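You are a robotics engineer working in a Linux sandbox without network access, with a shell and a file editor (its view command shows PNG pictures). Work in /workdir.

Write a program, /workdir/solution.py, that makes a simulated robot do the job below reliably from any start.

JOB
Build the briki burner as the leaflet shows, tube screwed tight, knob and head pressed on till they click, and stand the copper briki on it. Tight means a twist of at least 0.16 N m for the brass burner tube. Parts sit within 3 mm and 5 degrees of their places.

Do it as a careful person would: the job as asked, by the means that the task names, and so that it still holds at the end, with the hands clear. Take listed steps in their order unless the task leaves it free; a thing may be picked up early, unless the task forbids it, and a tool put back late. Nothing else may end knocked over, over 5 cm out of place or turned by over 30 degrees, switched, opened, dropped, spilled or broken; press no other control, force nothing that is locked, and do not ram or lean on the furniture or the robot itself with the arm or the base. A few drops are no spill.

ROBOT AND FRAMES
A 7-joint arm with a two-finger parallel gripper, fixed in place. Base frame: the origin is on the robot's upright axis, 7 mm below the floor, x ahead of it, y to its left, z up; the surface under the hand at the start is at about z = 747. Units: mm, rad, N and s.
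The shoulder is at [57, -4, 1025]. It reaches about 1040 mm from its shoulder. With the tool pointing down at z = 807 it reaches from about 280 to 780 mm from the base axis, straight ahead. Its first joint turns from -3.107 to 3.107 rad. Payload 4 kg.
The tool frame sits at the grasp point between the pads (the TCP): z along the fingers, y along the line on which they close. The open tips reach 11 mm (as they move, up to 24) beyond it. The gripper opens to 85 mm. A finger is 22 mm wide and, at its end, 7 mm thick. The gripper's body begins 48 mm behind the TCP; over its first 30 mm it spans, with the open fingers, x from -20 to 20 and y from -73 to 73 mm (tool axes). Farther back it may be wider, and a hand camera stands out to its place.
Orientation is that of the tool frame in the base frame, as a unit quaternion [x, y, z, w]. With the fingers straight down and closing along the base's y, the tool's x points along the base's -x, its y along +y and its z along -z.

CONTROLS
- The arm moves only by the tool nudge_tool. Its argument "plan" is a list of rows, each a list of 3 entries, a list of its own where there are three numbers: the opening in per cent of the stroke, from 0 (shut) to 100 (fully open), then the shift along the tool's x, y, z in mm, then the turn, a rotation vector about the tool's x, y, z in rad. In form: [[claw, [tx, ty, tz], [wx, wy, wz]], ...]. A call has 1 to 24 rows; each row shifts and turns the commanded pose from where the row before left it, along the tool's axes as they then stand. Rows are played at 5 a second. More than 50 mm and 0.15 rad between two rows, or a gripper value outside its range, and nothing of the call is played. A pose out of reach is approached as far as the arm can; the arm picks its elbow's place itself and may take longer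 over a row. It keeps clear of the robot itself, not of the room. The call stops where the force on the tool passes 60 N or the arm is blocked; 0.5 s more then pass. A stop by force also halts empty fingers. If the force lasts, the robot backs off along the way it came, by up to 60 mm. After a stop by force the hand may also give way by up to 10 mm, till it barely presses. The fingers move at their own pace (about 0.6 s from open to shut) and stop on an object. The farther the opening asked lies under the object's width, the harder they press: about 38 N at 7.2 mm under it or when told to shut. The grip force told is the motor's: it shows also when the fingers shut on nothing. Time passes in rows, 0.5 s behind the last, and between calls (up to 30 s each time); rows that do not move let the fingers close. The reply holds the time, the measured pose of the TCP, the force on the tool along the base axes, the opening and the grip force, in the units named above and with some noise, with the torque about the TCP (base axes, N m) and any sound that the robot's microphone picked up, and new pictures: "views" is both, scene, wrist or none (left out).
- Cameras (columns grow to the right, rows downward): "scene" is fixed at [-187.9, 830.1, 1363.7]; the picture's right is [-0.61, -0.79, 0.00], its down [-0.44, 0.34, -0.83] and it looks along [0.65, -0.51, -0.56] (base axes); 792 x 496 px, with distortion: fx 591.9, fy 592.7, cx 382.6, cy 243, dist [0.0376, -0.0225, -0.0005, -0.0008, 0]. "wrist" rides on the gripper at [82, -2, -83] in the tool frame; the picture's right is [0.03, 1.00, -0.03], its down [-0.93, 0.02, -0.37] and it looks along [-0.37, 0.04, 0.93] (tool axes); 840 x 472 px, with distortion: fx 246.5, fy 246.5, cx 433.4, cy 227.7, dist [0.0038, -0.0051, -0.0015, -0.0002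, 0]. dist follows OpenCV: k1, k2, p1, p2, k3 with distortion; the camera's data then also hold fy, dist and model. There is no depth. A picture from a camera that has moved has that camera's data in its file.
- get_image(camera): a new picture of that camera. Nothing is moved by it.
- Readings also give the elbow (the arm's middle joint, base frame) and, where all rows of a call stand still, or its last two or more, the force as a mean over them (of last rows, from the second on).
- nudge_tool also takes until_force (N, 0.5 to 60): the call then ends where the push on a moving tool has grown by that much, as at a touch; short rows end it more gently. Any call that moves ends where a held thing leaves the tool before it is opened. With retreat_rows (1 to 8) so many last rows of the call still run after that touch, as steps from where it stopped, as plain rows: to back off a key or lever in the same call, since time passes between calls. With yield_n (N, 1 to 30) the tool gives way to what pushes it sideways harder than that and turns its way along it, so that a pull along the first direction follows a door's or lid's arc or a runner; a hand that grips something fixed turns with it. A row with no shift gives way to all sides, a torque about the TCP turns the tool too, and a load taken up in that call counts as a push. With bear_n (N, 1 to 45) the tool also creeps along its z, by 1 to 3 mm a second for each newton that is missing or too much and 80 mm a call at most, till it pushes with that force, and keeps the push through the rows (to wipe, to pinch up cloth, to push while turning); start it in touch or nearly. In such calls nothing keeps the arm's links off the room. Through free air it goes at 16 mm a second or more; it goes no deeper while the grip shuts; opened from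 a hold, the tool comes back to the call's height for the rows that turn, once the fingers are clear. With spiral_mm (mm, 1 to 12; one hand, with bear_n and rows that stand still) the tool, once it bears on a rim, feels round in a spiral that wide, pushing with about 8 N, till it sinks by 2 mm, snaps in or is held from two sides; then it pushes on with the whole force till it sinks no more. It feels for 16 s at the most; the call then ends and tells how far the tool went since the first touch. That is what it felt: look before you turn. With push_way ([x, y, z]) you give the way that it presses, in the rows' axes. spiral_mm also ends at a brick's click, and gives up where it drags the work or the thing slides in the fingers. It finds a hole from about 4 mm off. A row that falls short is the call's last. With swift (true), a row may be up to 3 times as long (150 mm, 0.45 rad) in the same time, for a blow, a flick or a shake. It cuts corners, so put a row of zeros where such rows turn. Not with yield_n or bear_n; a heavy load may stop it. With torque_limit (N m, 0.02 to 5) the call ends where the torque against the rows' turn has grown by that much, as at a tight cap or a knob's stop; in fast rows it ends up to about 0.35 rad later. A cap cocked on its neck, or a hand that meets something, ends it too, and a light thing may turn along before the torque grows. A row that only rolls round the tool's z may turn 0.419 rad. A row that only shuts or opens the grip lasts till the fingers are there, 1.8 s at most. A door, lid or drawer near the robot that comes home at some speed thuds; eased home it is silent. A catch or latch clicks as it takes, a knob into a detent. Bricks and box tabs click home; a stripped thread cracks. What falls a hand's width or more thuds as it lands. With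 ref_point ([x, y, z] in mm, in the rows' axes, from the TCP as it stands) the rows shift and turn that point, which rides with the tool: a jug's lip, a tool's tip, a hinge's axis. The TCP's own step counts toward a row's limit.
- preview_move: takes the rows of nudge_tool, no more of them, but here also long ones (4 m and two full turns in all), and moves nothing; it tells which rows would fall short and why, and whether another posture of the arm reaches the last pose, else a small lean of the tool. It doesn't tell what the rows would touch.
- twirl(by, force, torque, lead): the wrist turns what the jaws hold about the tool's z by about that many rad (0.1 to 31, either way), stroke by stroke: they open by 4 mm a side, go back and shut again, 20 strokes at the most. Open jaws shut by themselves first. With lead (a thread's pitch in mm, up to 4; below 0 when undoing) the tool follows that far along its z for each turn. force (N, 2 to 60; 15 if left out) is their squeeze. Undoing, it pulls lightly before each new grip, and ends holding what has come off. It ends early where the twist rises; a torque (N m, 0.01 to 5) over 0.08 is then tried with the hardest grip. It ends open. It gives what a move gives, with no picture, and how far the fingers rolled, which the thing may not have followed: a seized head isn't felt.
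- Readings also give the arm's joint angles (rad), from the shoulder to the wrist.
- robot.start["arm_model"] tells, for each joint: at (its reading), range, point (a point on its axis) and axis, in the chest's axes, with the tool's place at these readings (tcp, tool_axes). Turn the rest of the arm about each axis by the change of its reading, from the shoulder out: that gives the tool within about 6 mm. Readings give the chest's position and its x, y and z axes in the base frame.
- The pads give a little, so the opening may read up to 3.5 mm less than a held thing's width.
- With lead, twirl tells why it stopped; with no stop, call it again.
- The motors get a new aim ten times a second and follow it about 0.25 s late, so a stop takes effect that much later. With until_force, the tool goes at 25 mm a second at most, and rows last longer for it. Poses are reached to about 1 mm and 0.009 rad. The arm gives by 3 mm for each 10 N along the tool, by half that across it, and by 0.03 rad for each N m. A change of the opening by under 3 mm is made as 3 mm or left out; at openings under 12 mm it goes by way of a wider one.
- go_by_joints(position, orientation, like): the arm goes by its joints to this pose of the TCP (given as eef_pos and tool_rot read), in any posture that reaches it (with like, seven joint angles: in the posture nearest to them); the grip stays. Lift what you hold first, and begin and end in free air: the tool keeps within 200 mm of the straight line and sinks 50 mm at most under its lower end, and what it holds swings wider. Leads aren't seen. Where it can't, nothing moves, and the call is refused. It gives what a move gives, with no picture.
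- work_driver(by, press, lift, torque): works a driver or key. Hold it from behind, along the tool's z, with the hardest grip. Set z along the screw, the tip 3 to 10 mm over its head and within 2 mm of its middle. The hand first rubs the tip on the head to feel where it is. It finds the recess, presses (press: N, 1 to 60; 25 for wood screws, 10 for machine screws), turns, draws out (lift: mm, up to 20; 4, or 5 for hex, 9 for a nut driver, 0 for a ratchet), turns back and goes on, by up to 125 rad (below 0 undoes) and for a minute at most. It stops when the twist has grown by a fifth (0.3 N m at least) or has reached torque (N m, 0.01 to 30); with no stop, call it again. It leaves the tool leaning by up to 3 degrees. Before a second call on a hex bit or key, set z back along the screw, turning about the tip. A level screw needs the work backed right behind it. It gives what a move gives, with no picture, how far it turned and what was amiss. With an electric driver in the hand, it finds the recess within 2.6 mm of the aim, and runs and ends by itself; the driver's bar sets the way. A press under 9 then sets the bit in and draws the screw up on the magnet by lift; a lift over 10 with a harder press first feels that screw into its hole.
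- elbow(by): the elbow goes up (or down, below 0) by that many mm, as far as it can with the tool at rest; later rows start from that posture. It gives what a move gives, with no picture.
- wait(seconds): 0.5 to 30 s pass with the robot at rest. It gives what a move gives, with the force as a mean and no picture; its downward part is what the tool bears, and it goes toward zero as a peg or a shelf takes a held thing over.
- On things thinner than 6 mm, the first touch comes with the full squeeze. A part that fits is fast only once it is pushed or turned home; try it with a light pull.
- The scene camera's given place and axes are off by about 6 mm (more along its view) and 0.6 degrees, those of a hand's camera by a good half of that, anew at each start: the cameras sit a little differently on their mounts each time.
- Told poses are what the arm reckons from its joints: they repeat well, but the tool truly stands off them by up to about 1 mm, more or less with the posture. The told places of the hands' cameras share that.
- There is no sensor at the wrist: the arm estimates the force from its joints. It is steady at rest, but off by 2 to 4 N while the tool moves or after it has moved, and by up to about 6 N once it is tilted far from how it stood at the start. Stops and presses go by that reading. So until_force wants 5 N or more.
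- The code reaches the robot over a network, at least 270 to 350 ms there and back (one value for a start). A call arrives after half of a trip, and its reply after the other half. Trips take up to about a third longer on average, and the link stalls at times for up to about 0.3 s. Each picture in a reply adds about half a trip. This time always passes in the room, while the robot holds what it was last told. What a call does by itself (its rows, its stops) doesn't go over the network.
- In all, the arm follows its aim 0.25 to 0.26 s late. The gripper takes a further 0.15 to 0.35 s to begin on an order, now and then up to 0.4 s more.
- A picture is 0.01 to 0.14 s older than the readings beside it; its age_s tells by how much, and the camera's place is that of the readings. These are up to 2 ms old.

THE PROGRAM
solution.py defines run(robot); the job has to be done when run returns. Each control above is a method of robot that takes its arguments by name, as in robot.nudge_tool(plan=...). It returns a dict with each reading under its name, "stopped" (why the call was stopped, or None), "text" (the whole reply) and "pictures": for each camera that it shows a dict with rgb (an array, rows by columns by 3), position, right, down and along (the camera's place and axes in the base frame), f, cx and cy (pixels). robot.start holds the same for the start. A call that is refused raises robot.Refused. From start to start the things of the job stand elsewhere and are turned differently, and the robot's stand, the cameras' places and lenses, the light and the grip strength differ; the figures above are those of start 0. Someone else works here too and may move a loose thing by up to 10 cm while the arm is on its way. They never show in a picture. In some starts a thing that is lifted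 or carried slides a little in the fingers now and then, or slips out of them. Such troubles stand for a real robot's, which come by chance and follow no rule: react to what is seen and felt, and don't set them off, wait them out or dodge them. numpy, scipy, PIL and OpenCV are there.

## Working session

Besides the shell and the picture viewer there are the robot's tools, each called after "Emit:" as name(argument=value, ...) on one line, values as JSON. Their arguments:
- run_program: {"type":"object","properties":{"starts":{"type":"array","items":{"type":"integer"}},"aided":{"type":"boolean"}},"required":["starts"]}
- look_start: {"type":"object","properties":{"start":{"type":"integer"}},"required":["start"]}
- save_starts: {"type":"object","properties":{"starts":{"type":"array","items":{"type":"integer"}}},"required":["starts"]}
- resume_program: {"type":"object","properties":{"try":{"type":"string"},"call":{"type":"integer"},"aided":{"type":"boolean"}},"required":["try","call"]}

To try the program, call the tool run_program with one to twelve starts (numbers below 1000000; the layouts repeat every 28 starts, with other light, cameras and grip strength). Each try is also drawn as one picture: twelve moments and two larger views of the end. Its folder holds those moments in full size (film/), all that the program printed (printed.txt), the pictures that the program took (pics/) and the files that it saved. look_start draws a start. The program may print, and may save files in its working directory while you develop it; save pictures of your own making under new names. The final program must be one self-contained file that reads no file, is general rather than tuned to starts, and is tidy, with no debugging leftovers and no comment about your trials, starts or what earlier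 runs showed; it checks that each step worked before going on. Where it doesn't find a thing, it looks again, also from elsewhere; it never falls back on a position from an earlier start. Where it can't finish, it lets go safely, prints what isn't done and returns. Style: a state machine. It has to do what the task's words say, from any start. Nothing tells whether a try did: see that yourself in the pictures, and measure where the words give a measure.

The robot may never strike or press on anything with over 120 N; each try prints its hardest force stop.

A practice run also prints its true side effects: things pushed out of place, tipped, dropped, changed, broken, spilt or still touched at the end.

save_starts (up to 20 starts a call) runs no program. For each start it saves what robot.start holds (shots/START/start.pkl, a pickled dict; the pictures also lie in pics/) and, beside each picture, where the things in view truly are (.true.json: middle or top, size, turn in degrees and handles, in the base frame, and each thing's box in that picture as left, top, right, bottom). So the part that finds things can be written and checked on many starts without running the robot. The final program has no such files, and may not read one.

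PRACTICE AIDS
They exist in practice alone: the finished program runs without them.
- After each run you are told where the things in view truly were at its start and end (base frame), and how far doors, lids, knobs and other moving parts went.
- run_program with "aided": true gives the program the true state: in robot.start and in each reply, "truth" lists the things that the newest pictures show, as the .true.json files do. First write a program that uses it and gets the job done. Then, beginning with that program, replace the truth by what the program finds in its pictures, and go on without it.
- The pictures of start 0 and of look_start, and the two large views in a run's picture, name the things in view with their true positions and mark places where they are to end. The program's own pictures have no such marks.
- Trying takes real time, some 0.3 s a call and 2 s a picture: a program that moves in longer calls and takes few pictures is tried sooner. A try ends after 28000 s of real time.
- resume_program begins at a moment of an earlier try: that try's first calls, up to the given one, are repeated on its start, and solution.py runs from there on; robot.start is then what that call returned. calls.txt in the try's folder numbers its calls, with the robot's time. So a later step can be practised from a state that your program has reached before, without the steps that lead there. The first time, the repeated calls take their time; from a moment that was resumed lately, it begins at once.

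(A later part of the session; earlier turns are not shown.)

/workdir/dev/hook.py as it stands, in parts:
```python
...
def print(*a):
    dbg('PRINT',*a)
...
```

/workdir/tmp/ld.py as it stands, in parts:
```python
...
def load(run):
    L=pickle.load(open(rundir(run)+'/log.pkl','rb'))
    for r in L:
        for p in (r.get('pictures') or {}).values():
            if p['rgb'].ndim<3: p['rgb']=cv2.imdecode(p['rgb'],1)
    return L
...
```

```bash
cd /workdir; cat src/a_head.py src/b_arm.py
```

```text
"""Builds the briki burner and stands the briki on it.

A state machine takes the leaflet's steps in order: knob, tube, wind shield, head,
three pot supports, briki. Each part is found by its colour, measured by fitting its
outline to pictures from the hand camera, and seated by feel.

Lengths are in mm. The parts' dimensions are those that go with a tank 150 mm wide;
the scale of the set at hand is measured.
"""
import contextlib
import functools
import itertools
import operator
import re

import cv2
import numpy as np
from scipy import ndimage
from scipy.optimize import least_squares
from scipy.spatial import ConvexHull, cKDTree
from scipy.spatial.transform import Rotation

X, Y, Z = np.eye(3)
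TAU = 2 * np.pi
by_rating = operator.itemgetter(0)


class Setback(Exception):
    """A step did not work out and has to be taken up again."""


class Refusal(Setback):
    """The robot would not make a move."""


# ---------------------------------------------------------------- geometry

def norm(v):
    return np.linalg.norm(v, axis=-1)


def unit(v):
    return v / np.maximum(norm(v), 1e-9)[..., None]


def wrap(angle):
    return (angle + np.pi) % TAU - np.pi


def heading(angle):
    return np.array([np.cos(angle), np.sin(angle), 0.0])


def bearing(v):
    return np.arctan2(v[1], v[0])


def turn(vector):
    return Rotation.from_rotvec(vector).as_matrix()


def turn_of(matrix):
    return Rotation.from_matrix(matrix).as_rotvec()


def about_y(angle):
    c, s = np.cos(angle), np.sin(angle)
    return np.array([[c, 0, s], [0, 1, 0], [-s, 0, c]])


def about_z(angle):
    c, s = np.cos(angle), np.sin(angle)
    return np.array([[c, -s, 0], [s, c, 0], [0, 0, 1]])


def fingers_down(yaw):
    """The tool's axes with the fingers down and the camera standing out towards yaw."""
    return about_z(yaw) @ np.diag([1.0, -1.0, -1.0])


class Pose:
    """A place p and axes R (as columns)."""

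    def __init__(self, p=(0, 0, 0), R=None):
        self.p = np.array(p, float)
        self.R = np.eye(3) if R is None else R

    def __call__(self, points):
        return np.asarray(points) @ self.R.T + self.p

    def __matmul__(self, other):
        return Pose(self(other.p), self.R @ other.R)

    def __add__(self, shift):
        return Pose(self.p + shift, self.R)

    def inverse(self):
        return Pose(-self.p @ self.R, self.R.T)

    def turned(self, R, pivot):
        return Pose(pivot + R @ (self.p - pivot), R @ self.R)

    @property
    def axis(self):
        return self.R[:, 2]

    @property
    def yaw(self):
        return bearing(self.R[:, 0])

    @property
    def tilt(self):
        return np.arccos(np.clip(self.R[2, 2], -1, 1))


# ---------------------------------------------------------------- the arm

STROKE = 85.0
CAMERA_IN_TOOL = np.array([80.0, 0.0, -82.0])


def tip_reach(opening):
    """How far the finger tips stand beyond the TCP at this opening."""
    return np.sqrt(57.15 ** 2 - (opening / 2 - 5.4) ** 2) - 32.85


class Kinematics:
    """Shoulder, elbow and wrist of the arm, with the link lengths of its model."""

    SIDE_STEPS = (-11.8, 12.9)

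    def __init__(self, start):
        model = start["arm_model"]
        point = np.array(model["point"])
        axis = np.array(model["axis"])
        self.shoulder = np.array(start["chest position"]) + [*point[0, :2], point[1, 2]]
        self.upper = abs((point[3] - point[1]) @ axis[2])
        self.fore = abs((point[5] - point[3]) @ axis[4])
        self.hand = norm(model["tcp"] - point[5])
        self.low, self.high = np.array(model["range"]).T

    def chain(self, q):
        """The elbow, the wrist and the tool's pose at these joint angles."""
        R = about_z(q[0]) @ about_y(q[1])
        elbow = self.shoulder + R @ [0, self.SIDE_STEPS[0], self.upper]
        R = R @ about_z(-q[2]) @ about_y(q[3])
        wrist = elbow + R @ [0, self.SIDE_STEPS[1], self.fore]
        R = R @ about_z(-q[4]) @ about_y(q[5]) @ about_z(np.pi - q[6])
        return elbow, wrist, Pose(wrist + self.hand * R[:, 2], R)

    def postures(self, pose):
        """The joint angles for a pose with the elbow up, for both ways of bending the wrist."""
        w = pose.p - self.hand * pose.axis - self.shoulder
        bend = np.clip((w @ w - self.upper ** 2 - self.fore ** 2) / (2 * self.upper * self.fore), -1, 1)
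        q1, q4 = bearing(w), np.arccos(bend)
        q2 = np.arccos(w[2] / norm(w)) - np.arctan2(self.fore * np.sin(q4), self.upper + self.fore * bend)
        m = (about_z(q1) @ about_y(q2 + q4)).T @ pose.R
        q5, q6, q7 = -np.arctan2(m[1, 2], m[0, 2]), np.arccos(np.clip(m[2, 2], -1, 1)), np.arctan2(m[2, 1], m[2, 0])
        return np.array([[q1, q2, 0, q4, q5, q6, q7], [q1, q2, 0, q4, wrap(q5 + np.pi), -q6, wrap(q7 + np.pi)]])

    def leeway(self, q):
        """How far joint angles stay from their ends and from awkward postures; below 0 they won't do."""
        return min((q - self.low).min() - 0.1, (self.high - q).min() - 0.1,
                   q[3] - 0.22, 2.3 - abs(q[4]), abs(q[5]) - 0.2)

    def solve(self, pose):
        return max(self.postures(pose), key=self.leeway)

    def nearest(self, pose, joints):
        return min(self.postures(pose), key=lambda q: abs(q - joints).sum())

    def slack(self, pose):
        return self.leeway(self.solve(pose))

    def legs(self, first, last):
        """Postures on the way between two others, so close that the tool runs nearly straight between them."""
        for count in range(1, 6):
            way = np.linspace(first, last, 2 * count + 1)
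            places = np.array([self.chain(q)[2].p for q in way])
            bulge = places[1::2] - (places[:-1:2] + places[2::2]) / 2
            if norm(bulge).max() < 130 and bulge[:, 2].min() > -35:
                break
        return way[2::2]

    def outward(self, point):
        return bearing(point - self.shoulder)

    def raised(self, pose, rise):
        """The pose so much higher; drawn in as far as the reach demands, and righted as far as the wrist does."""
        pose = pose + rise * Z
        for _ in range(12):
            wrist = pose.p - self.hand * pose.axis - self.shoulder
            reach = np.sqrt(max((0.992 * (self.upper + self.fore)) ** 2 - wrist[2] ** 2, 0))
            drawn = pose + min(0, reach - norm(wrist[:2])) * heading(bearing(wrist))
            if self.postures(drawn)[0, 5] < self.high[5] - 0.06:
                break
            pose = pose.turned(turn(0.08 * np.cross(pose.axis, -Z)), pose.p)
        return drawn


class Arm:
    """Moves the tool and keeps the newest readings."""

    TWIST = 0.25

    def __init__(self, robot):
        self.robot = robot
        self.kinematics = Kinematics(robot.start)
        self.reply = robot.start
        self.opening = min(STROKE, self.width)
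        self.aim = self.pose
        self.last_holding = self.pose.p
        self.clicked = False

    @property
    def pose(self):
        return Pose(self.reply["eef_pos"], Rotation.from_quat(self.reply["tool_rot"]).as_matrix())

    @property
    def joints(self):
        return np.array(self.reply["joint angles"])

    @property
    def width(self):
        return self.reply["grip_width"]

    @property
    def force(self):
        return np.array(self.reply.get("mean force", self.reply["force"]))

    def call(self, control, **arguments):
        try:
            self.reply = getattr(self.robot, control)(**arguments)
        except self.robot.Refused as refusal:
            raise Refusal(f"{control} was refused: {refusal}") from None
        self.aim = self.pose
        if self.width > 3:
            self.last_holding = self.pose.p
        for sound in re.findall("snap|click|pop", str(self.reply.get("heard"))):
            self.clicked = sound != "pop"
        if "left the tool" in str(self.reply["stopped"]):
            raise Setback("it slipped out of the fingers")
        return self.reply

    def row(self, shift=(0, 0, 0), twist=(0, 0, 0)):
        return [100 * self.opening / STROKE, [float(v) for v in shift], [float(v) for v in twist]]

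    def play(self, rows, **options):
        """Plays rows; tells whether they were stopped."""
        for first in range(0, len(rows), 24):
            if self.call("nudge_tool", plan=rows[first:first + 24], **options)["stopped"]:
                return True
        return False

    def arrive(self, goal):
        """If the tool is as near the goal as the arm's steps allow, the goal is what it aims at."""
        if norm(self.pose.p - goal.p) < 1.6 and norm(turn_of(goal.R.T @ self.pose.R)) < 0.015:
            self.aim = goal

    def go(self, goal, step, **options):
        """Goes straight for the goal in rows no more than step long; tells whether it was stopped."""
        here = self.aim
        shift, twist = goal.p - here.p, turn_of(here.R.T @ goal.R)
        count = int(max(norm(shift) / step, norm(twist) / 0.12)) + 1
        return self.play([self.row(shift @ here.R @ turn(twist * i / count) / count, twist / count)
                          for i in range(count)], **options)

    def move(self, goal, step=25.0):
        """Goes straight to the goal through free air."""
        for _ in range(3):
            if norm(goal.p - self.aim.p) < 0.3 and norm(turn_of(goal.R.T @ self.aim.R)) < 0.005:
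                return
            if self.go(goal, step) or norm(self.force) > 18:
                raise Setback("the hand met something on its way")
            self.arrive(goal)
        if norm(self.pose.p - goal.p) > 10:
            raise Setback("the hand did not get where it was sent")

    def feel(self, goal, force=7.0, step=3.0):
        """Goes slowly to the goal; tells whether it touched something on the way."""
        stopped = self.go(goal, step, until_force=force)
        self.arrive(goal)
        return stopped

    def bear(self, force, **options):
        """Presses straight down with so many newtons."""
        self.play([self.row()] * 8, bear_n=force, push_way=(-Z @ self.pose.R).tolist(), **options)

    def push(self, force):
        """Pushes down till something clicks or the force is reached, then eases off.

        The arm gives outward under load, so each step also steers it back onto its line.
        """
        line = self.pose
        down = -Z - 0.15 * heading(self.kinematics.outward(line.p))

        def creep(way):
            here = self.pose
            shift = (line.p - here.p) * [1, 1, 0] + way * down
            self.play([self.row(shift @ here.R, turn_of(here.R.T @ line.R)), self.row()])

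        for _ in range(4 + int(force / 2)):
            if self.clicked or self.force[2] > force:
                break
            creep(3)
        for _ in range(8):
            if self.force[2] < 5:
                break
            creep(-min(0.7 * self.force[2], 12))

    def twirl(self, angle, torque=TWIST):
        """Screws what is between the fingers; tells how far they rolled, and the twist that stopped them, if any."""
        self.opening = self.width + 10
        reply = self.call("twirl", by=float(angle), force=20, torque=torque, lead=float(1.5 * np.sign(angle)))
        stopped = str(reply["stopped"])
        slip = re.search(r"about ([\d.]+) N m", stopped)
        return reply["fingers rolled"], float(slip[1]) if slip else torque * ("twist" in stopped)

    def wrench(self):
        """Turns on while pressing down, so that the table holds the work; tells the twist reached."""
        self.grip(0)
        self.bear(20)
        readings = []
        for angle in [0] * 4 + [0.025] * 16:
            self.play([self.row(twist=angle * Z), self.row()])
            readings.append(self.reply["wrist_torque"][2])
            twist = np.mean(readings[-3:]) - np.mean(readings[:4])
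            if twist > self.TWIST:
                break
        self.bear(1)
        return twist

    def rise(self, height):
        self.move(self.kinematics.raised(self.aim, height), 12)

    def swing(self, goal, posture):
        """Goes to the goal by the joints. Where the arm finds no way in one go, it first goes a part of it."""
        for share in (1, 0.55, 1, 0.3, 1, 0.75, 1, 0.15, 1, 0.45, 1):
            q = self.joints + share * (posture - self.joints)
            stop = goal if share == 1 else self.kinematics.chain(q)[2]
            with contextlib.suppress(Refusal):
                self.call("go_by_joints", position=stop.p.tolist(), like=q.tolist(),
                          orientation=Rotation.from_matrix(stop.R).as_quat().tolist())
                if self.reply["stopped"] or norm(self.pose.p - stop.p) > 10:
                    raise Setback("the arm was stopped on its way")
                if share == 1:
                    self.arrive(goal)
                    return
        raise Refusal("the arm finds no way there")

    def grip(self, opening):
        aim = self.aim
        self.opening = float(np.clip(opening, 0, STROKE))
        self.play([self.row()] * 2)
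        self.arrive(aim)
```

```bash
cd /workdir; cat build.sh; cat tmp/o.sh; cat tmp/rp.py; cat tmp/mklate.py; cat tmp/ed.py; cat tmp/s.sh; cat dev/hook.py
```

```text
#!/bin/sh
# ./build.sh            final;  ./build.sh dev [extra.py]   with hook
cd /workdir
if [ "$1" = dev ]; then shift; cat src/*.py "$@" dev/hook.py > solution.py
else cat src/*.py | grep -v '^ *dbg(' > solution.py; fi
python3 -m py_compile solution.py && wc -l solution.py
#!/bin/sh
# o.sh RUN [from-pattern] [to-pattern]
f=$(ls -d /workdir/runs/$1* | head -1)/out.txt
sed -n "/${2:-.}/,/${3:-ZZZZ}/p" $f | sed 's/np.float64//g; s/array//g' | tr -s ' ' | cut -c1-${W:-170}
from dv import *
class End(Exception): pass
class Fake:
    class Refused(Exception): pass
    def __init__(s,L): s.L=L;s.start=L[0];s.i=0
    def __getattr__(s,name):
        def g(**k):
            s.i+=1
            if s.i>=len(s.L) or s.L[s.i]['name']!=name: raise End((s.i,name))
            return s.L[s.i]
        return g
def setup(run,L=None):
    """Job after take_stock, made from the logged survey, calibration views and table touch"""
    L=L or load(run);job=Job(Fake(L));b=job.bench;P=pics(L)
    n=next((k for k,p in enumerate(P) if k and 'survey' not in p[0] and 'measure' not in p[0]),len(P))
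    V=lambda k:mkview(P[k][1],P[k][2],b.mount)
    if run.startswith('008'): n=len(P);sv=list(range(1,7))
    else: sv=[k for k in range(n) if 'survey' in P[k][0]][-6:]
    job.overview=[V(k) for k in sv];cv=itertools.cycle([V(k) for k in range(sv[-1]+1,n)])
    tt=[r for r in L if 'feel<touch_table' in r['tag'] or 'feel<measure' in r['tag']]
    tz=tt[-1]['eef_pos'][2]-tip_reach(0) if tt else truth(L)['tank'][0]['foot_top_z'][0]-.4
    job.hand.look_at=lambda *a:next(cv);job.hand.touch_table=lambda:tz
    job.measure();job.take_stock();del job.hand.look_at
    return job,L,P,V
def cmap(job,extra=()):
    b=job.bench;c=b.clutter;im=cv2.applyColorMap(np.clip(c.heights*.85,0,255).astype(np.uint8),cv2.COLORMAP_JET);im[c.heights==0]=0;im[(c.heights==0)&c.table]=(0,60,0)
    im=cv2.resize(im,None,fx=3,fy=3,interpolation=0);px=lambda p:((p-c.cells[0,0])[...,1::-1]/5*3+1).astype(np.int32)
    for s in b.solids(b.places): cv2.polylines(im,[cv2.convexHull(px(s))],True,(255,255,255))
    for p in extra: cv2.circle(im,tuple(px(p).tolist()),4,(255,0,255),-1)
    return np.ascontiguousarray(im[::-1,::-1])[100:800,100:800]
# mklate.py RUN ndone -> dev/late.py : take up a resumed try with its calibration and the first parts done
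from rp import *
import sys
QUIET[0]=1
job,L,P,V=setup(sys.argv[1]);b=job.bench;t=b.pose('tank')
open('/workdir/dev/late.py','w').write(f'''
_init=Job.__init__
def _late(s,r):
    _init(s,r);b=s.bench;b.mount[:]={b.mount.tolist()};b.centre[2]={b.table};b.rescale({b.scale});b.put('tank',Pose({t.p.tolist()},about_z({t.yaw})))
    s.is_measured=True;s.tries=1
    for n in STEPS[:{sys.argv[2]}]: s.todo.remove(n);b.places[n]=('tank',b.sized(SEATS[n][0]))
    s.planner=Planner(s.hand,s.todo[0])
Job.__init__=_late
''')
import glob
def sub(p,a,b,n=1):
    p=glob.glob('/workdir/src/%s*'%p)[0] if '/' not in p else p
    t=open(p).read(); assert a in t,(p,a); open(p,'w').write(t.replace(a,b) if n==0 else t.replace(a,b,n))
def between(p,a,b,new):
    p=glob.glob('/workdir/src/%s*'%p)[0] if '/' not in p else p
    t=open(p).read(); i=t.index(a); j=t.index(b,i+1) if b else len(t); open(p,'w').write(t[:i]+new+t[j:])
#!/bin/sh
# summary of a batch
cd /workdir/tmp; python3 fin.py "$@"

# ---- dev hook
import pickle as _pk, builtins as _b, traceback as _tb
np.set_printoptions(suppress=True,precision=2,linewidth=200)
_out=None;_log=[]
def _err(b,name,P):
    k=kind_of(name);T=[t for t in (_log[-1].get('truth') or []) if t['name'].split()[-1]==k]
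    if not T: return ''
    c=b.shape(name).corners;c=P((c.max(0)+c.min(0))/2);t=min(T,key=lambda t:norm(c-t['centre']))
    dy=0 if is_round(k,P) or (k!='tube' and P.tilt>.3) else wrap((bearing(P.axis) if k=='tube' else P.yaw)+(k=='tank')*np.pi/2-np.radians(t['yaw']))
    e=c-t['centre']
    if k=='briki': e=P.p-t['centre']+43.8*b.scale*heading(np.radians(t['yaw']))+55*b.scale*Z
    if k=='tank': e[2]=0
    return 'ERR %s %.1f tilt %s'%(e.round(1),np.degrees(dy),t['tilt'])
def dbg(*a,truth_of=None,err=None,extra=None):
    if extra and '_extra' in globals(): _extra(extra)
    if err: a=(*a,_err(*err))
    if _out and a: _b.print(*a,file=_out,flush=True)
    h=truth_of
    if h and h.load:
        T=[t for t in (_log[-1].get('truth') or []) if t['name'].split()[-1]==kind_of(h.load)]
        if not T: return
        c=np.vstack(h.bench.shape(h.load).solids);P=h.carried();c=P((c.max(0)+c.min(0))/2)
        t=min(T,key=lambda t:norm(c-t['centre']));dbg('   TRUE',h.load,(t['centre']-c)@h.arm.pose.R,'tilt',t['tilt'],'vs %.0f'%np.degrees(P.tilt),'w',h.arm.width)
def print(*a):
    dbg('PRINT',*a)
class _Spy:
    def __init__(s,r): s._r=r; s.start=r.start; s.Refused=r.Refused; s.n=0; s.np=0; s.last=r.start; _log.append(r.start|{'tag':'start'})
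    def __getattr__(s,name):
        f=getattr(s._r,name)
        def g(**k):
            import sys
            fr=sys._getframe(1);st=[]
            while fr and len(st)<8: st.append(fr.f_code.co_name); fr=fr.f_back
            tag='<'.join([x for x in st if x not in('call','play','run','<module>','_run_code','_run_module_as_main')][:3])
            try: r=f(**k)
            except s.Refused as e: dbg('  REFUSED',name,e); raise
            if 'time' in r:
                s.last=r; s.n+=1
                dbg('  #%d %s %s t%.0f'%(s.n,tag,{a:b for a,b in k.items() if a not in('plan','push_way','position','orientation','like')} or '',r['time']),r['eef_pos'],'F',r['force'],'w',r['grip_width'],'q3 %.2f'%r['joint angles'][2])
                for l in r['text'].split('\n'):
                    if not l.startswith(('time','eef_pos','tool_rot','force','wrist_torque','grip_','joint','elbow','chest','pictures','mean force')): dbg('      |',l[:230])
            if r.get('pictures'): s.np+=1
            _log.append(s.last|{'pictures':{}}|r|{'tag':tag,'args':k,'name':name})
            return r
        return g
_run=run
def run(robot):
    global _out
    _out=open('out.txt','w')
    try: _run(_Spy(robot))
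    except Exception: dbg(_tb.format_exc()); raise
    finally:
        for r in _log:
            r['pictures']={c:p|{'rgb':cv2.imencode('.png',p['rgb'],[cv2.IMWRITE_PNG_COMPRESSION,1])[1]} for c,p in (r.get('pictures') or {}).items()}
        _pk.dump(_log,open('log.pkl','wb'))
```

```bash
cd /workdir; ls runs | grep 043; grep -n "STATE choose briki" runs/043_start64/out.txt; awk '/STATE choose briki/{f=1} f' runs/043_start64/out.txt | cut -c1-200 | tail -60
```

```text
043_start103
043_start120
043_start123
043_start124
043_start125
043_start126
043_start127
043_start128
043_start129
043_start130
043_start131
043_start64
488:STATE choose briki
STATE choose briki
grasp seats 0.32 0.00
STATE approach briki
  #242 grip<approach  t708 [426.3, 461.6, 902.8] F [-0.8, 1.1, 0.5] w 77.5 q3 0.05
  #243 swing<travel<approach  t718 [622.1, 301.8, 918.8] F [-0.7, 1.7, 1.2] w 77.5 q3 -0.04
sight briki [-0.05  0.23  0.   -0.01] q 0.76 in 0.97 shown 1.00 ERR [-0.2  0.8 -0.1] -0.4 tilt 0
  #244 go<move<approach  t720 [622.5, 301.8, 854.6] F [0.0, 2.0, 1.3] w 77.5 q3 -0.04
sight briki [-0.19 -0.12  0.    0.01] q 0.67 in 0.96 shown 1.00 ERR [-0.4  0.6 -0.1] -0.4 tilt 0
STATE pick briki
  #245 go<move<pick  t721 [622.7, 301.8, 844.8] F [0.0, 1.5, 1.8] w 77.5 q3 -0.04
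  #246 go<feel<pick {'until_force': 10} t724 [622.3, 301.9, 809.4] F [-0.3, 1.7, 2.4] w 77.5 q3 -0.01
  #247 grip<pick  t727 [622.2, 301.8, 809.5] F [-0.6, 1.7, 2.5] w 55.1 q3 -0.01
  #248 go<move<rise  t728 [621.8, 301.7, 854.2] F [-0.2, 1.8, -1.3] w 55.1 q3 -0.02
STATE carry briki
  #249 go<move<travel  t730 [622.4, 301.7, 934.8] F [0.2, 0.8, -1.9] w 55.1 q3 -0.02
  #250 swing<travel<carry  t733 [422.7, 516.0, 965.1] F [-0.7, 0.1, 0.2] w 54.8 q3 -0.02
   TRUE briki [ 1.21 -1.26  0.32] tilt 0 vs 0 w 54.8
tank [0. 0. 0. 0.] q 0.00 n 0 shown 0.00 ERR [-0.4  0.6  0. ] 0.1 tilt 0
drum [ 0.56 -1.08  0.    0.  ] q 0.91 n 34 in 0.93
STATE lower briki
  #251 go<feel<lower {'until_force': 9} t734 [423.1, 516.0, 959.8] F [-0.7, 0.9, 0.5] w 54.8 q3 -0.02
  #252 go<feel<lower {'until_force': 7.0} t736 [423.1, 516.0, 953.9] F [-0.9, 1.5, 0.4] w 54.8 q3 -0.02
  #253 go<feel<lower {'until_force': 7.0} t739 [423.1, 516.9, 940.1] F [-1.0, 2.3, 2.0] w 54.8 q3 -0.02
      | stopped in row 8: the force on the tool changed by as much as was asked; the commanded pose now lies on the row's line, as far along as the tool got
height 0.1 entry 0.0
   TRUE briki [ 1.27 -1.73  0.46] tilt 0 vs 0 w 54.8
STATE release briki
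  #254 grip<release  t740 [422.4, 516.0, 940.1] F [-0.6, 2.2, 1.4] w 64.0 q3 -0.02
  #255 go<move<rise  t742 [422.3, 515.9, 989.6] F [-1.8, 1.2, 1.1] w 64.0 q3 -0.02
STATE check briki
seated briki [-0.65 -0.34  0.    0.01] q 0.64 in 0.95 shown 1.00 1 ERR [-1.1  0.3  0.5] -0.6 tilt 0
  #256 swing<travel<look_at  t746 [398.2, 475.7, 1059.2] F [-1.7, 0.2, 2.4] w 64.0 q3 -0.01
seated briki [-0.48 -0.1   0.    0.01] q 0.70 in 0.97 shown 1.00 2 ERR [-0.9  0.5  0.5] -0.6 tilt 0
  #257 swing<travel<look_at  t751 [441.5, 497.5, 1084.8] F [-1.5, 0.6, 0.7] w 64.0 q3 -0.06
seated briki [-0.51 -0.12  0.    0.01] q 0.71 in 0.83 shown 1.00 3 ERR [-0.9  0.5  0.5] -0.6 tilt 0
check [-0.51 -0.12  0.  ] False
STATE go_on briki
PRINT briki: in its place
STATE finish briki
  #258 go<move<rise  t754 [426.4, 478.5, 1134.0] F [-0.6, 0.6, 0.8] w 64.0 q3 -0.02
PRINT The burner is built and the briki stands on it.
```

```bash
cd /workdir; cat tmp/fin.py; tmp/s.sh 043 | cut -c1-250; cat tmp/ver.py
```

```text
import sys,glob,pickle,numpy as np,itertools,re
for d in [d for a in sys.argv[1:] for d in sorted(glob.glob('../runs/%s*'%a))]:
    L=pickle.load(open(d+'/log.pkl','rb'));o=open(d+'/out.txt').read();T={}
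    for r in L:
        n={}
        for t in r.get('truth') or []: n.setdefault(t['name'].split()[-1],[]).append(t)
        T.update(n)
    s=d[8:]+' L%d t%.0f'%(int(d.split('start')[1])%28,L[-1]['time'])
    s+=' F%.0f snaps%d ref%d'%(max(np.linalg.norm(r['force']) for r in L),o.count('heard: snap'),o.count('REFUSED'))
    if T:
        k=T['tank'][0];sc=k['size'][0]/150;z=k['foot_top_z'][0];b=T['briki'][0];y=np.radians(b['yaw'])
        e=np.array(b['centre'][:2])-43.8*sc*np.array([np.cos(y),np.sin(y)])-k['centre'][:2]
        s+=' briki off%.1f yaw%d tilt%d dz'%(np.linalg.norm(e),(b['yaw']-k['yaw']+30+180)%360-180,b['tilt'])
        for n,h in (('knob',50.3),('tube',62.7),('shield',108.2),('head',111),('support',47),('briki',143)):
            s+=' '+','.join('%.0f'%(t['foot_top_z'][0]-z-h*sc) for t in T[n])
    print(s)
    for l,g in itertools.groupby(l.strip(' |') for l in o.split('\n') if (l.startswith('PRINT') and not re.search('is built|: in its place|clicked home|twist of 0.25',l)) or 'Error' in l or ('heard' in l and 'snap' not in l) or 'passed its limit' in l): print('    ',len(list(g)),l.replace('PRINT ','')[:110])
043_start103 L19 t696 F41 snaps2 ref4 briki off3.1 yaw2 tilt0 dz 0 0 -1 -1 0,-1,-1 -0
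     1 tube: turned by 22 rad, to a twist of 0.28 N m
043_start120 L8 t625 F21 snaps2 ref1 briki off1.7 yaw1 tilt0 dz 0 1 -0 0 -1,-1,-1 0
     1 tube: turned by 21 rad, to a twist of 0.26 N m
043_start123 L11 t606 F18 snaps2 ref0 briki off1.4 yaw-2 tilt0 dz 1 1 -1 -0 -0,-0,-0 -1
043_start124 L12 t673 F38 snaps2 ref0 briki off0.8 yaw1 tilt0 dz 0 1 -0 0 -1,-1,0 0
     1 shield: it is no longer where it was seen
043_start125 L13 t687 F39 snaps2 ref1 briki off1.0 yaw1 tilt0 dz 1 1 -0 -0 0,0,0 -0
043_start126 L14 t665 F23 snaps2 ref0 briki off0.2 yaw1 tilt0 dz 1 2 1 0 -0,-0,-0 0
     1 tube: turned by 25 rad, to a twist of 0.35 N m
043_start127 L15 t654 F16 snaps2 ref1 briki off2.0 yaw-1 tilt0 dz 0 0 -1 -0 -0,-0,-0 -1
043_start128 L16 t859 F29 snaps1 ref36 briki off174.0 yaw151 tilt0 dz 1 1 0 -112 -37,-37,-37 -133
     1 heard: thud
     1 head: it slipped out of the fingers
     2 head: there is no way to take it
     5 head: it is no longer where it was seen
     1 Not done: head, support 1, support 2, support 3, briki.
043_start129 L17 t592 F14 snaps2 ref0 briki off2.0 yaw1 tilt0 dz 0 1 -0 -0 0,-1,-1 -0
043_start130 L18 t633 F17 snaps2 ref1 briki off1.4 yaw-1 tilt0 dz 1 1 1 1 0,0,0 0
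     1 support 2: the tank is no longer where it was seen
043_start131 L19 t747 F39 snaps2 ref76 briki off1.3 yaw-1 tilt0 dz 0 0 -1 -1 -1,0,0 -0
     1 tube: there is no clear way for the hand
043_start64 L8 t754 F34 snaps2 ref0 briki off0.3 yaw4 tilt0 dz 0 1 -0 0 0,-1,-1 -1
     1 tube: it slipped out of the fingers
     1 tube: turned by 21 rad, to a twist of 0.27 N m
     1 head: the fingers did not close on it
# rows: start, tank(x,y,z,yaw), z of knob at start, z of support at start, then end places
import numpy as np,sys
def hd(a): a=np.radians(a); return np.array([np.cos(a),np.sin(a)])
def check(st,tank,sh,sup,br,kn,tu,he):
    t=np.array(tank[:2]);s=(br[2]-tank[2])/160.5
    if sup: s=np.mean([np.linalg.norm(np.array(q[:2])-t) for q in sup])/43.15*.3+s*.7
    o='%d s%.2f'%(st,s)
    def f(n,p,xy,z,yaw=None):
        if p is None: return ' %s --'%n
        r=' %s %.1f/%+.1f'%(n,np.linalg.norm(np.array(p[:2])-t-s*xy),p[2]-tank[2]-s*(z-37.5))
        return r+('' if yaw is None else '/%+dd'%((p[3]-yaw+180)%360-180))
    y=tank[3];O=np.zeros(2)
    o+=f('knob',kn,50.5*hd(y-90),60.3)+f('tube',tu,O,92.7)+f('shield',sh,O,116.6)+f('head',he,O,121)
    for q in sup:
        a=min((y-30,y+90,y-150),key=lambda a:abs((q[3]-a+180)%360-180));o+=f('sup',q,43.15*hd(a),95,a)
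    print(o+f('briki',br,43.8*hd(y-30),198,y-30))
```

```bash
cd /workdir/tmp; python3 - <<'E'
import pickle,numpy as np
for st in (64,103):
    L=pickle.load(open('../runs/043_start%d/log.pkl'%st,'rb'))
    print(st)
    for i,r in enumerate(L):
        if r.get('pictures') and i>len(L)-60:
            T={t['name'].split()[-1]:t for t in r.get('truth') or []}
            print(i,r['tag'][:30],[(k,T[k]['centre'],T[k]['yaw']) for k in ('tank','briki') if k in T])
E
awk '/STATE choose support 1/{f=1} f' ../runs/043_start103/out.txt | grep -E "^(tank|drum|seated|check|STATE (choose|check))" | cut -c1-160
```

```text
64
272 look<sight<carry [('tank', [424.0, 516.0, 768.0], 63.0), ('briki', [662.0, 308.0, 784.0], 10.0)]
274 look<sight<lower [('tank', [424.0, 516.0, 768.0], 63.0), ('briki', [662.0, 308.0, 784.0], 10.0)]
281 look<confirm<check [('tank', [423.0, 515.0, 768.0], 63.0), ('briki', [662.0, 308.0, 784.0], 10.0)]
285 look<sight<approach [('tank', [423.0, 515.0, 768.0], 63.0), ('briki', [662.0, 308.0, 784.0], 10.0)]
287 look<sight<approach [('tank', [423.0, 515.0, 768.0], 63.0), ('briki', [662.0, 308.0, 784.0], 10.0)]
293 look<sight<carry [('tank', [423.0, 515.0, 768.0], 63.0), ('briki', [662.0, 308.0, 784.0], 10.0)]
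295 look<sight<lower [('tank', [423.0, 515.0, 768.0], 63.0), ('briki', [662.0, 308.0, 784.0], 10.0)]
301 look<confirm<check [('tank', [423.0, 515.0, 768.0], 63.0), ('briki', [662.0, 308.0, 784.0], 10.0)]
304 look<sight<approach [('tank', [423.0, 515.0, 768.0], 63.0), ('briki', [662.0, 308.0, 784.0], 10.0)]
306 look<sight<approach [('tank', [423.0, 515.0, 768.0], 63.0), ('briki', [662.0, 308.0, 784.0], 10.0)]
313 look<sight<carry [('tank', [423.0, 515.0, 768.0], 63.0), ('briki', [455.0, 539.0, 939.0], 37.0)]
319 look<confirm<check [('tank', [423.0, 515.0, 768.0], 63.0), ('briki', [455.0, 539.0, 914.0], 37.0)]
321 look<look_at<looks_round [('tank', [423.0, 515.0, 768.0], 63.0), ('briki', [455.0, 539.0, 914.0], 37.0)]
323 look<look_at<looks_round [('tank', [423.0, 515.0, 768.0], 63.0), ('briki', [455.0, 539.0, 914.0], 37.0)]
103
228 look<sight<approach [('tank', [421.0, 443.0, 776.0], -99.0), ('briki', [604.0, 516.0, 792.0], -52.0)]
234 look<sight<carry [('tank', [421.0, 443.0, 776.0], -99.0), ('briki', [604.0, 516.0, 792.0], -52.0)]
236 look<sight<lower [('tank', [421.0, 443.0, 776.0], -99.0), ('briki', [604.0, 516.0, 792.0], -52.0)]
241 look<confirm<check [('tank', [421.0, 443.0, 776.0], -99.0), ('briki', [604.0, 516.0, 792.0], -52.0)]
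245 look<sight<approach [('tank', [421.0, 443.0, 776.0], -99.0), ('briki', [604.0, 516.0, 792.0], -52.0)]
247 look<sight<approach [('tank', [421.0, 443.0, 776.0], -99.0), ('briki', [604.0, 516.0, 792.0], -52.0)]
254 look<sight<carry [('tank', [421.0, 443.0, 776.0], -99.0), ('briki', [604.0, 516.0, 792.0], -52.0)]
256 look<sight<lower [('tank', [421.0, 443.0, 776.0], -99.0), ('briki', [604.0, 516.0, 792.0], -52.0)]
263 look<confirm<check [('tank', [423.0, 442.0, 776.0], -100.0), ('briki', [604.0, 516.0, 792.0], -52.0)]
266 look<sight<approach [('tank', [423.0, 442.0, 776.0], -100.0), ('briki', [604.0, 516.0, 792.0], -52.0)]
268 look<sight<approach [('tank', [423.0, 442.0, 776.0], -100.0), ('briki', [604.0, 516.0, 792.0], -52.0)]
275 look<sight<carry [('tank', [423.0, 442.0, 776.0], -100.0), ('briki', [395.0, 411.0, 950.0], -128.0)]
281 look<confirm<check [('tank', [423.0, 442.0, 776.0], -100.0), ('briki', [395.0, 411.0, 925.0], -128.0)]
283 look<look_at<looks_round [('tank', [423.0, 442.0, 776.0], -100.0), ('briki', [395.0, 411.0, 925.0], -128.0)]
285 look<look_at<looks_round [('tank', [423.0, 442.0, 776.0], -100.0), ('briki', [395.0, 411.0, 925.0], -128.0)]
STATE choose support 1
tank [-0.37  0.08  0.    0.  ] q 1.00 n 76 shown 0.70 ERR [ 0.4 -0.   0. ] -0.0 tilt 0
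tank [ 0.54 -0.4   0.    0.  ] q 1.00 n 81 shown 0.58 ERR [ 1.  -0.4  0. ] 0.1 tilt 0
STATE check support 1
seated support 1 [ 0.05  0.47 -4.41  0.  ] q 0.54 in 0.98 shown 1.00 1 ERR [-0.3 -0.3 -4.5] 0.1 tilt 2
seated support 1 [ 0.54  1.26 -1.84  0.  ] q 0.70 in 0.99 shown 1.00 2 ERR [ 0.2  0.5 -2. ] 0.1 tilt 2
check [ 0.54  1.26 -1.84] False
STATE choose support 2
tank [-0.61  0.48  0.   -0.01] q 1.00 n 38 shown 0.49 ERR [0.4 0.1 0. ] -0.2 tilt 0
tank [ 0.06 -0.12  0.    0.  ] q 1.00 n 34 shown 0.35 ERR [ 0.4 -0.   0. ] -0.2 tilt 0
STATE check support 2
seated support 2 [ 0.02 -0.28  0.04  0.  ] q 0.73 in 0.98 shown 1.00 1 ERR [ 0.2 -0.8 -0.1] -0.2 tilt 0
check [ 0.02 -0.28  0.04] False
STATE choose support 3
tank [-0.55 -0.3   0.   -0.  ] q 0.97 n 31 shown 0.40 ERR [-0.1 -0.3  0. ] -0.3 tilt 0
tank [-0.04 -0.08  0.   -0.  ] q 1.00 n 26 shown 0.27 ERR [-0.2 -0.4  0. ] -0.4 tilt 0
STATE check support 3
seated support 3 [2.71 0.78 2.41 0.  ] q 0.96 in 0.96 shown 1.00 1 ERR [-0.6  2.1  2.3] 0.6 tilt 2
check [2.71 0.78 2.41] False
STATE choose briki
tank [0. 0. 0. 0.] q 0.00 n 0 shown 0.00 ERR [-2.2  0.6  0. ] 0.6 tilt 0
drum [ 1.5 -0.6  0.   0. ] q 0.99 n 72 in 0.90
STATE check briki
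seated briki [0.43 0.36 0.   0.01] q 0.76 in 0.98 shown 0.69 1 ERR [ 1.1 -0.3  1.1] -1.4 tilt 0
seated briki [0.16 0.52 0.   0.01] q 0.82 in 0.99 shown 0.83 2 ERR [ 0.8 -0.1  1.1] -0.4 tilt 0
seated briki [0.08 0.57 0.   0.01] q 0.76 in 0.99 shown 0.88 3 ERR [ 0.7 -0.1  1.1] -0.3 tilt 0
check [0.08 0.57 0.  ] False
```

```bash
cd /workdir/tmp; cat dv.py; cat ../src/d_fit.py | sed -n 1,255p
```

```text
from ld import *
import glob as _g,json,time
for f in sorted(_g.glob('/workdir/src/*.py')): exec(compile(open(f).read(),f,'exec'))
QUIET=[0]
def dbg(*a,**k):
    if a and not QUIET[0]: print(*a)
def mkview(p,r,mount,wrist=True):
    if not wrist: return View(p)
    return View(p,mount,Pose(r['eef_pos'],Rotation.from_quat(r['tool_rot']).as_matrix()),r['grip_width'])
def canvas(v,g=.75): return np.ascontiguousarray((255*(np.clip(v.image,0,255)/255)**g).astype(np.uint8)[:,:,::-1])
def draw(v,items,zoom=None,size=400,screens=()):
    """items: (shape,pose)"""
    E=[Edges(v,s,p,screens) for s,p in items];im=canvas(v)
    px=np.vstack([e.pixels for e in E])
    if len(px)==0: return cv2.resize(im,(size,size))
    c=(px.max(0)+px.min(0))/2;z=zoom or size/(np.ptp(px,axis=0).max()+24)
    M=np.array([[z,0,size/2-z*c[0]],[0,z,size/2-z*c[1]]]);im=cv2.warpAffine(im,M,(size,size),flags=cv2.INTER_CUBIC)
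    for u in px: cv2.circle(im,tuple(np.rint((M[:,:2]@u+M[:,2])*8).astype(int).tolist()),8,(255,0,255),-1,cv2.LINE_AA,3)
    return im
def truth(L):
    T={}
    for r in L:
        for t in r.get('truth',[]) or []:
            l=T.setdefault(t['name'].split()[-1],[])
            if all(np.linalg.norm(np.subtract(t['centre'],o['centre']))>5 for o in l): l.append(t)
    return T
def true_poses(T,tz=None):
    s=T['tank'][0]['size'][0]/150;tz=tz or T['tank'][0]['foot_top_z'][0];out=[]
    for k in ('tank','knob','head','shield','tube','block','briki','support'):
        for t in T.get(k,[]):
            y=np.radians(t['yaw']);R=about_z(y-(np.pi/2 if k=='tank' else 0))@about_y({'tube':np.radians(98.3),'support':SLOT_LEAN}.get(k,0))
            c=np.vstack(SHAPES[k].solids)*s;c=(c.max(0)+c.min(0))/2;p=np.array(t['centre'])-R@c
            if k not in('tube','support'): p[2]=tz
            out.append((k,Pose(p,R)))
    return out,s
# ---------------------------------------------------------------- pictures

def log_colours(rgb):
    """Red over green, blue over green and brightness, as logarithms."""
    level = np.log(np.maximum(rgb, 0) + 8.0)
    return np.stack([level[..., 0] - level[..., 1], level[..., 2] - level[..., 1], level.mean(-1)], -1)


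def ramp(value, none, full):
    return np.clip((value - none) / (full - none), 0, 1)


# Each paint: how well log colours, taken against the table's, match it; and the way they change into it.
PAINTS = {
    "table": (lambda r, b, v: ramp(abs(r), 0.085, 0.045) * ramp(abs(b), 0.17, 0.09), (0, 0, 0)),
    "slate": (lambda r, b, v: ramp(b - r, 0.1, 0.18) * ramp(b - r, 0.75, 0.6), (0, 0, 0)),
    "blue": (lambda r, b, v: ramp(b - r, 0.3, 0.6), (-0.5, 1, 0)),
    "brass": (lambda r, b, v: ramp(r - b + 0.3 * np.maximum(v, 0), 0.3, 0.65), (1, -0.4, 0.1)),
    "black": (lambda r, b, v: ramp(r, 0.04, 0.1) * ramp(b, -0.5, -0.25) * ramp(v, 0.25, -0.1), (0.5, 0.3, -1)),
    "steel": (lambda r, b, v: ramp(r, 0.02, 0.07) * ramp(b, -0.1, 0) * ramp(v, -0.1, 0.15), (0.7, 0.5, 0.6)),
    "wood": (lambda r, b, v: ramp(r - b, 0.15, 0.3) * ramp(b, -0.6, -0.4) * ramp(v, -0.6, -0.3), (1, -0.3, 0.5)),
    "copper": (lambda r, b, v: ramp(r, 0.07, 0.14) * ramp(v - r, 0.35, 0.05), (1, -0.2, -0.1)),
}
# Highlights outshine the outlines of these, so only their redness is gone by.
GLEAMING = ("brass", "copper")


def mean_of(arrays):
    return np.concatenate([[0.0], *arrays]).mean()


def hull(points):
    """Indices of the convex hull of 2D points; the inside lies to the left of its edges."""
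    return cv2.convexHull(points.astype(np.float32), returnPoints=False)[:, 0]


def depth_within(polygon, points):
    """How far points lie inside a convex polygon; below 0 they are outside."""
    edge = np.roll(polygon, -1, 0) - polygon
    inward = unit(np.c_[-edge[:, 1], edge[:, 0]])
    return (points @ inward.T - (polygon * inward).sum(1)).min(-1)


class View:
    """A picture and its camera. mount is the shared correction of the hand camera's given place."""

    FIELD = 1.45

    def __init__(self, picture, mount=None, tool=None, opening=None):
        self.image = cv2.GaussianBlur(picture["rgb"].astype(np.float32), (0, 0), 0.7)
        self.size = np.array(self.image.shape[1::-1])
        self.focal = np.array([picture["f"], picture.get("fy", picture["f"])])
        self.middle = np.array([picture["cx"], picture["cy"]])
        self.distortion = np.array(picture.get("dist", np.zeros(5)), float)
        self.given = Pose(picture["position"], np.column_stack([picture[k] for k in ("right", "down", "along")]))
        self.mount = np.zeros(6) if mount is None else mount
        self.tool = tool
        self.beside_fingers = self.uncovered([tool(solid) for solid in finger_solids(opening)] if tool else [], 3)

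    @property
    def camera(self):
        return self.given @ Pose(self.mount[:3], turn(self.mount[3:]))

    def flat(self, points):
        """Where points fall on the plane one unit before the lens."""
        local = self.camera.inverse()(points)
        return local[..., :2] / np.maximum(local[..., 2:], 1.0)

    def pixels_of(self, flat):
        k1, k2, p1, p2, _ = self.distortion
        x, y = flat[..., 0], flat[..., 1]
        r = np.minimum(x * x + y * y, self.FIELD ** 2)
        gain = 1 + k1 * r + k2 * r * r
        return self.middle + self.focal * np.stack([x * gain + 2 * p1 * x * y + p2 * (r + 2 * x * x),
                                                    y * gain + 2 * p2 * x * y + p1 * (r + 2 * y * y)], -1)

    def project(self, points):
        return self.pixels_of(self.flat(points))

    def uncovered(self, solids, margin):
        """A mask of the pixels that these solids leave free."""
        mask = np.ones(self.image.shape[:2], np.uint8)
        for solid in solids:
            flat = self.flat(solid)
            outline = [self.pixels_of(flat[hull(flat)]).astype(np.int32)]
            cv2.fillPoly(mask, outline, 0)
            cv2.polylines(mask, outline, True, 0, 2 * margin)
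        return mask

    def shows(self, points, screens=()):
        """Which points are in the picture and not covered by the fingers or by the screens."""
        flat = self.flat(points)
        pixels = self.pixels_of(flat)
        inside = (norm(flat) < self.FIELD) & ((pixels > 4) & (pixels < self.size - 5)).all(-1)
        index = np.where(inside[..., None], pixels, 0).astype(int)
        mask = self.beside_fingers & self.uncovered(screens, 3) if len(screens) else self.beside_fingers
        return inside & (mask[index[..., 1], index[..., 0]] > 0)

    def sample(self, pixels, image=None):
        pixels = pixels.astype(np.float32)
        return cv2.remap(self.image if image is None else image, pixels[..., 0], pixels[..., 1],
                         cv2.INTER_LINEAR, borderMode=cv2.BORDER_REPLICATE)

    def table_colour(self):
        colours = log_colours(self.image[::4, ::4]).reshape(-1, 3)
        green = colours[(colours[:, 0] < 0.03) & (colours[:, 0] + colours[:, 1] < -0.15) & (colours[:, 2] > 3.7)]
        if not len(green):
            return np.median(colours, 0)
        return np.median(green[green[:, 1] < np.percentile(green[:, 1], 12) + 0.1], 0)

    def colours(self, pixels):
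        """The log colours at rows of pixels, taken against the table's."""
        return log_colours(self.sample(pixels)) - self.table_colour

    def painted(self, pixels, paint):
        return PAINTS[paint][0](*np.moveaxis(self.colours(pixels), -1, 0))

    def paint_on(self, points, paint, screens):
        """How well each of the points that are shown matches a paint."""
        return self.painted(self.project(points)[None], paint)[0][self.shows(points, screens)]

    def table_round(self, points):
        """How well the picture matches the table just outside the outline of points."""
        points = points[hull(self.flat(points))]
        pixels = self.project(points)
        return self.painted((pixels + 5 * unit(pixels - pixels.mean(0)))[None], "table")[0][self.shows(points)]


class Edges:
    """Points on the edges of a shape that one view shows, and where the picture has those edges."""

    STEP = 0.25

    def __init__(self, view, shape, pose, screens):
        self.view, self.paint = view, shape.paint
        flats = [view.flat(solid) for solid in shape.at(pose)]
        corners = [hull(flat) for flat in flats]
        loops = [(solid[index], 0, True) for solid, index in zip(shape.solids, corners)]
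        if (view.camera.p - pose.p) @ pose.axis > 0:
            loops += [(loop[::-1], sign, False) for loop, sign in shape.marks if loop[0, 2] > 0]
        else:
            loops += [(loop, sign, False) for loop, sign in shape.marks if loop[0, 2] == 0]
        floor = pose(shape.corners)[:, 2].min() + shape.floor
        found = [np.zeros((0, 7))]
        for number, (loop, sign, outline) in enumerate(loops):
            points, normals = self.along(loop, pose)
            keep = np.ones(len(points), bool)
            if outline:
                keep = pose(points)[:, 2] > floor
                beyond = view.flat(pose(points)) + normals * 1.5 / view.focal[0]
                for other, (flat, index) in enumerate(zip(flats, corners)):
                    if other != number:
                        keep &= depth_within(flat[index], beyond) < 0
            found.append(np.c_[points, normals, np.tile([sign, outline], (len(points), 1))][keep])
        found = np.vstack(found)
        self.expected = len(found)
        found = found[view.shows(pose(found[:, :3]), screens)]
        self.points, self.normals, self.signs, self.outline = found[:, :3], found[:, 3:5], found[:, 5:6], found[:, 6:]
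        self.pixels = view.project(pose(self.points))

    def along(self, loop, pose):
        """Points about 3 pixels apart along a loop, with their outward normals in the picture."""
        closed = np.vstack([loop, loop[:1]])
        legs = np.diff(self.view.flat(pose(closed)), axis=0) * self.view.focal
        run = np.r_[0, np.cumsum(norm(legs))]
        count = int(np.clip(run[-1] / 3, 8, 160))
        at = (np.arange(count) + 0.5) * run[-1] / count
        leg = np.searchsorted(run, at) - 1
        share = (at - run[leg]) / (run[leg + 1] - run[leg])
        return closed[leg] + share[:, None] * (closed[leg + 1] - closed[leg]), unit(legs[leg][:, ::-1] * [1, -1])

    def strengths(self, reach, by_tone):
        """Offsets along the normals, and how strong an edge of the right kind lies at each."""
        offsets = np.arange(-reach - 0.75, reach + 0.8, self.STEP)
        lines = self.pixels[:, None] + self.normals[:, None] * offsets[:, None]
        aside = self.normals[:, None, ::-1] * [1, -1]
        rgb = sum(self.view.sample(lines + k * aside) for k in (-1, 0, 1)) / 3
        change = (rgb[:, 6:] - rgb[:, :-6]) / (rgb.mean((1, 2), keepdims=True) + 20)
        of_mark = np.where(self.signs == 0, norm(change), 1.7 * self.signs * change[..., 0])
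        tone = log_colours(rgb) @ PAINTS[self.paint][1]
        inward = tone[:, :-6] - tone[:, 6:]
        if by_tone:
            of_outline = 2 * inward
        elif self.paint in GLEAMING:
            of_outline = 4 * (change[..., 1] - change[..., 0])
        else:
            of_outline = norm(change) * (inward > 0)
        return offsets[3:-3], np.where(self.outline, of_outline, of_mark)

    def match(self, slide, reach):
        """Slides the whole pattern to where it fits best, then takes the best edge within reach of each point."""
        offsets, strength = self.strengths(slide + reach, by_tone=slide > 0)
        centre = np.zeros(len(self.points))
        if slide:
            shifts = np.mgrid[-slide:slide + 1, -slide:slide + 1].reshape(2, -1).T
            shifts = shifts[norm(shifts) <= slide]
            index = np.rint((self.normals @ shifts.T - offsets[0]) / self.STEP).astype(int)
            score = np.take_along_axis(np.tanh(strength / 0.4), index, 1).mean(0)
            centre = self.normals @ shifts[np.argmax(score * (1 - 0.15 * norm(shifts) / slide))]
        strength = np.where(abs(offsets - centre[:, None]) <= reach, strength, 0)
        peak = strength.max(1, keepdims=True)
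        near_peak = abs(offsets - offsets[strength.argmax(1)][:, None]) <= 1
        weight = np.maximum(strength - 0.75 * peak, 1e-9) * near_peak
        self.offsets = (weight * offsets).sum(1) / weight.sum(1)
        self.seen = peak[:, 0] > 0.06

    def misses(self, pose):
        """How many pixels each seen edge lies from where the pose puts it."""
        moved = self.view.project(pose(self.points)) - self.pixels
        return ((moved * self.normals).sum(1) - self.offsets)[self.seen]


class Fit:
    """Fits a shape to views. place turns parameters into a pose; spread tells how far each may stray from 0.

    quality is the share of the visible edge points that the pictures bear out,
    count is their number, and shown their share of all edge points.
    inside tells how well the thing has its paint, outside how much bare table is seen round it.
    """

    def __init__(self, views, shape, place, spread, slide=10, screens=()):
        spread = np.array(spread, float)
        values = np.zeros(len(spread))
        for slide, reach in ((slide, 4), (slide // 2, 3), (0, 2), (0, 1.5)):
            edges = self.edges(views, shape, place(values * spread), screens, slide, reach)
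            if edges:
                values = self.solve(edges, place, values, spread, reach / 3)
        self.values = values * spread
        self.pose = place(self.values)
        edges = self.edges(views, shape, self.pose, screens, 0, 3.5)
        self.count = sum(len(e.points) for e in edges)
        self.shown = self.count / max(1, sum(e.expected for e in edges))
        self.quality = sum((e.seen & (abs(e.offsets) < 1.1)).sum() for e in edges) / max(self.count, 12)
        self.inside = mean_of(e.view.paint_on(self.pose(shape.probes), shape.paint, screens) for e in edges)
        self.outside = mean_of(e.view.table_round(self.pose(shape.corners)) for e in edges)

    @staticmethod
    def edges(views, shape, pose, screens, slide, reach):
        edges = [Edges(view, shape, pose, screens) for view in views]
        edges = [e for e in edges if len(e.points) >= 6]
        for e in edges:
            e.match(slide, reach)
        return edges

    @staticmethod
    def solve(edges, place, values, spread, softness):
        def residuals(values):
            pose = place(values * spread)
            miss = np.concatenate([e.misses(pose) for e in edges]) / softness
            return np.r_[np.sign(miss) * np.sqrt(np.log1p(miss ** 2)), values]

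        return least_squares(residuals, values, method="lm", max_nfev=15 * (len(values) + 1)).x
```

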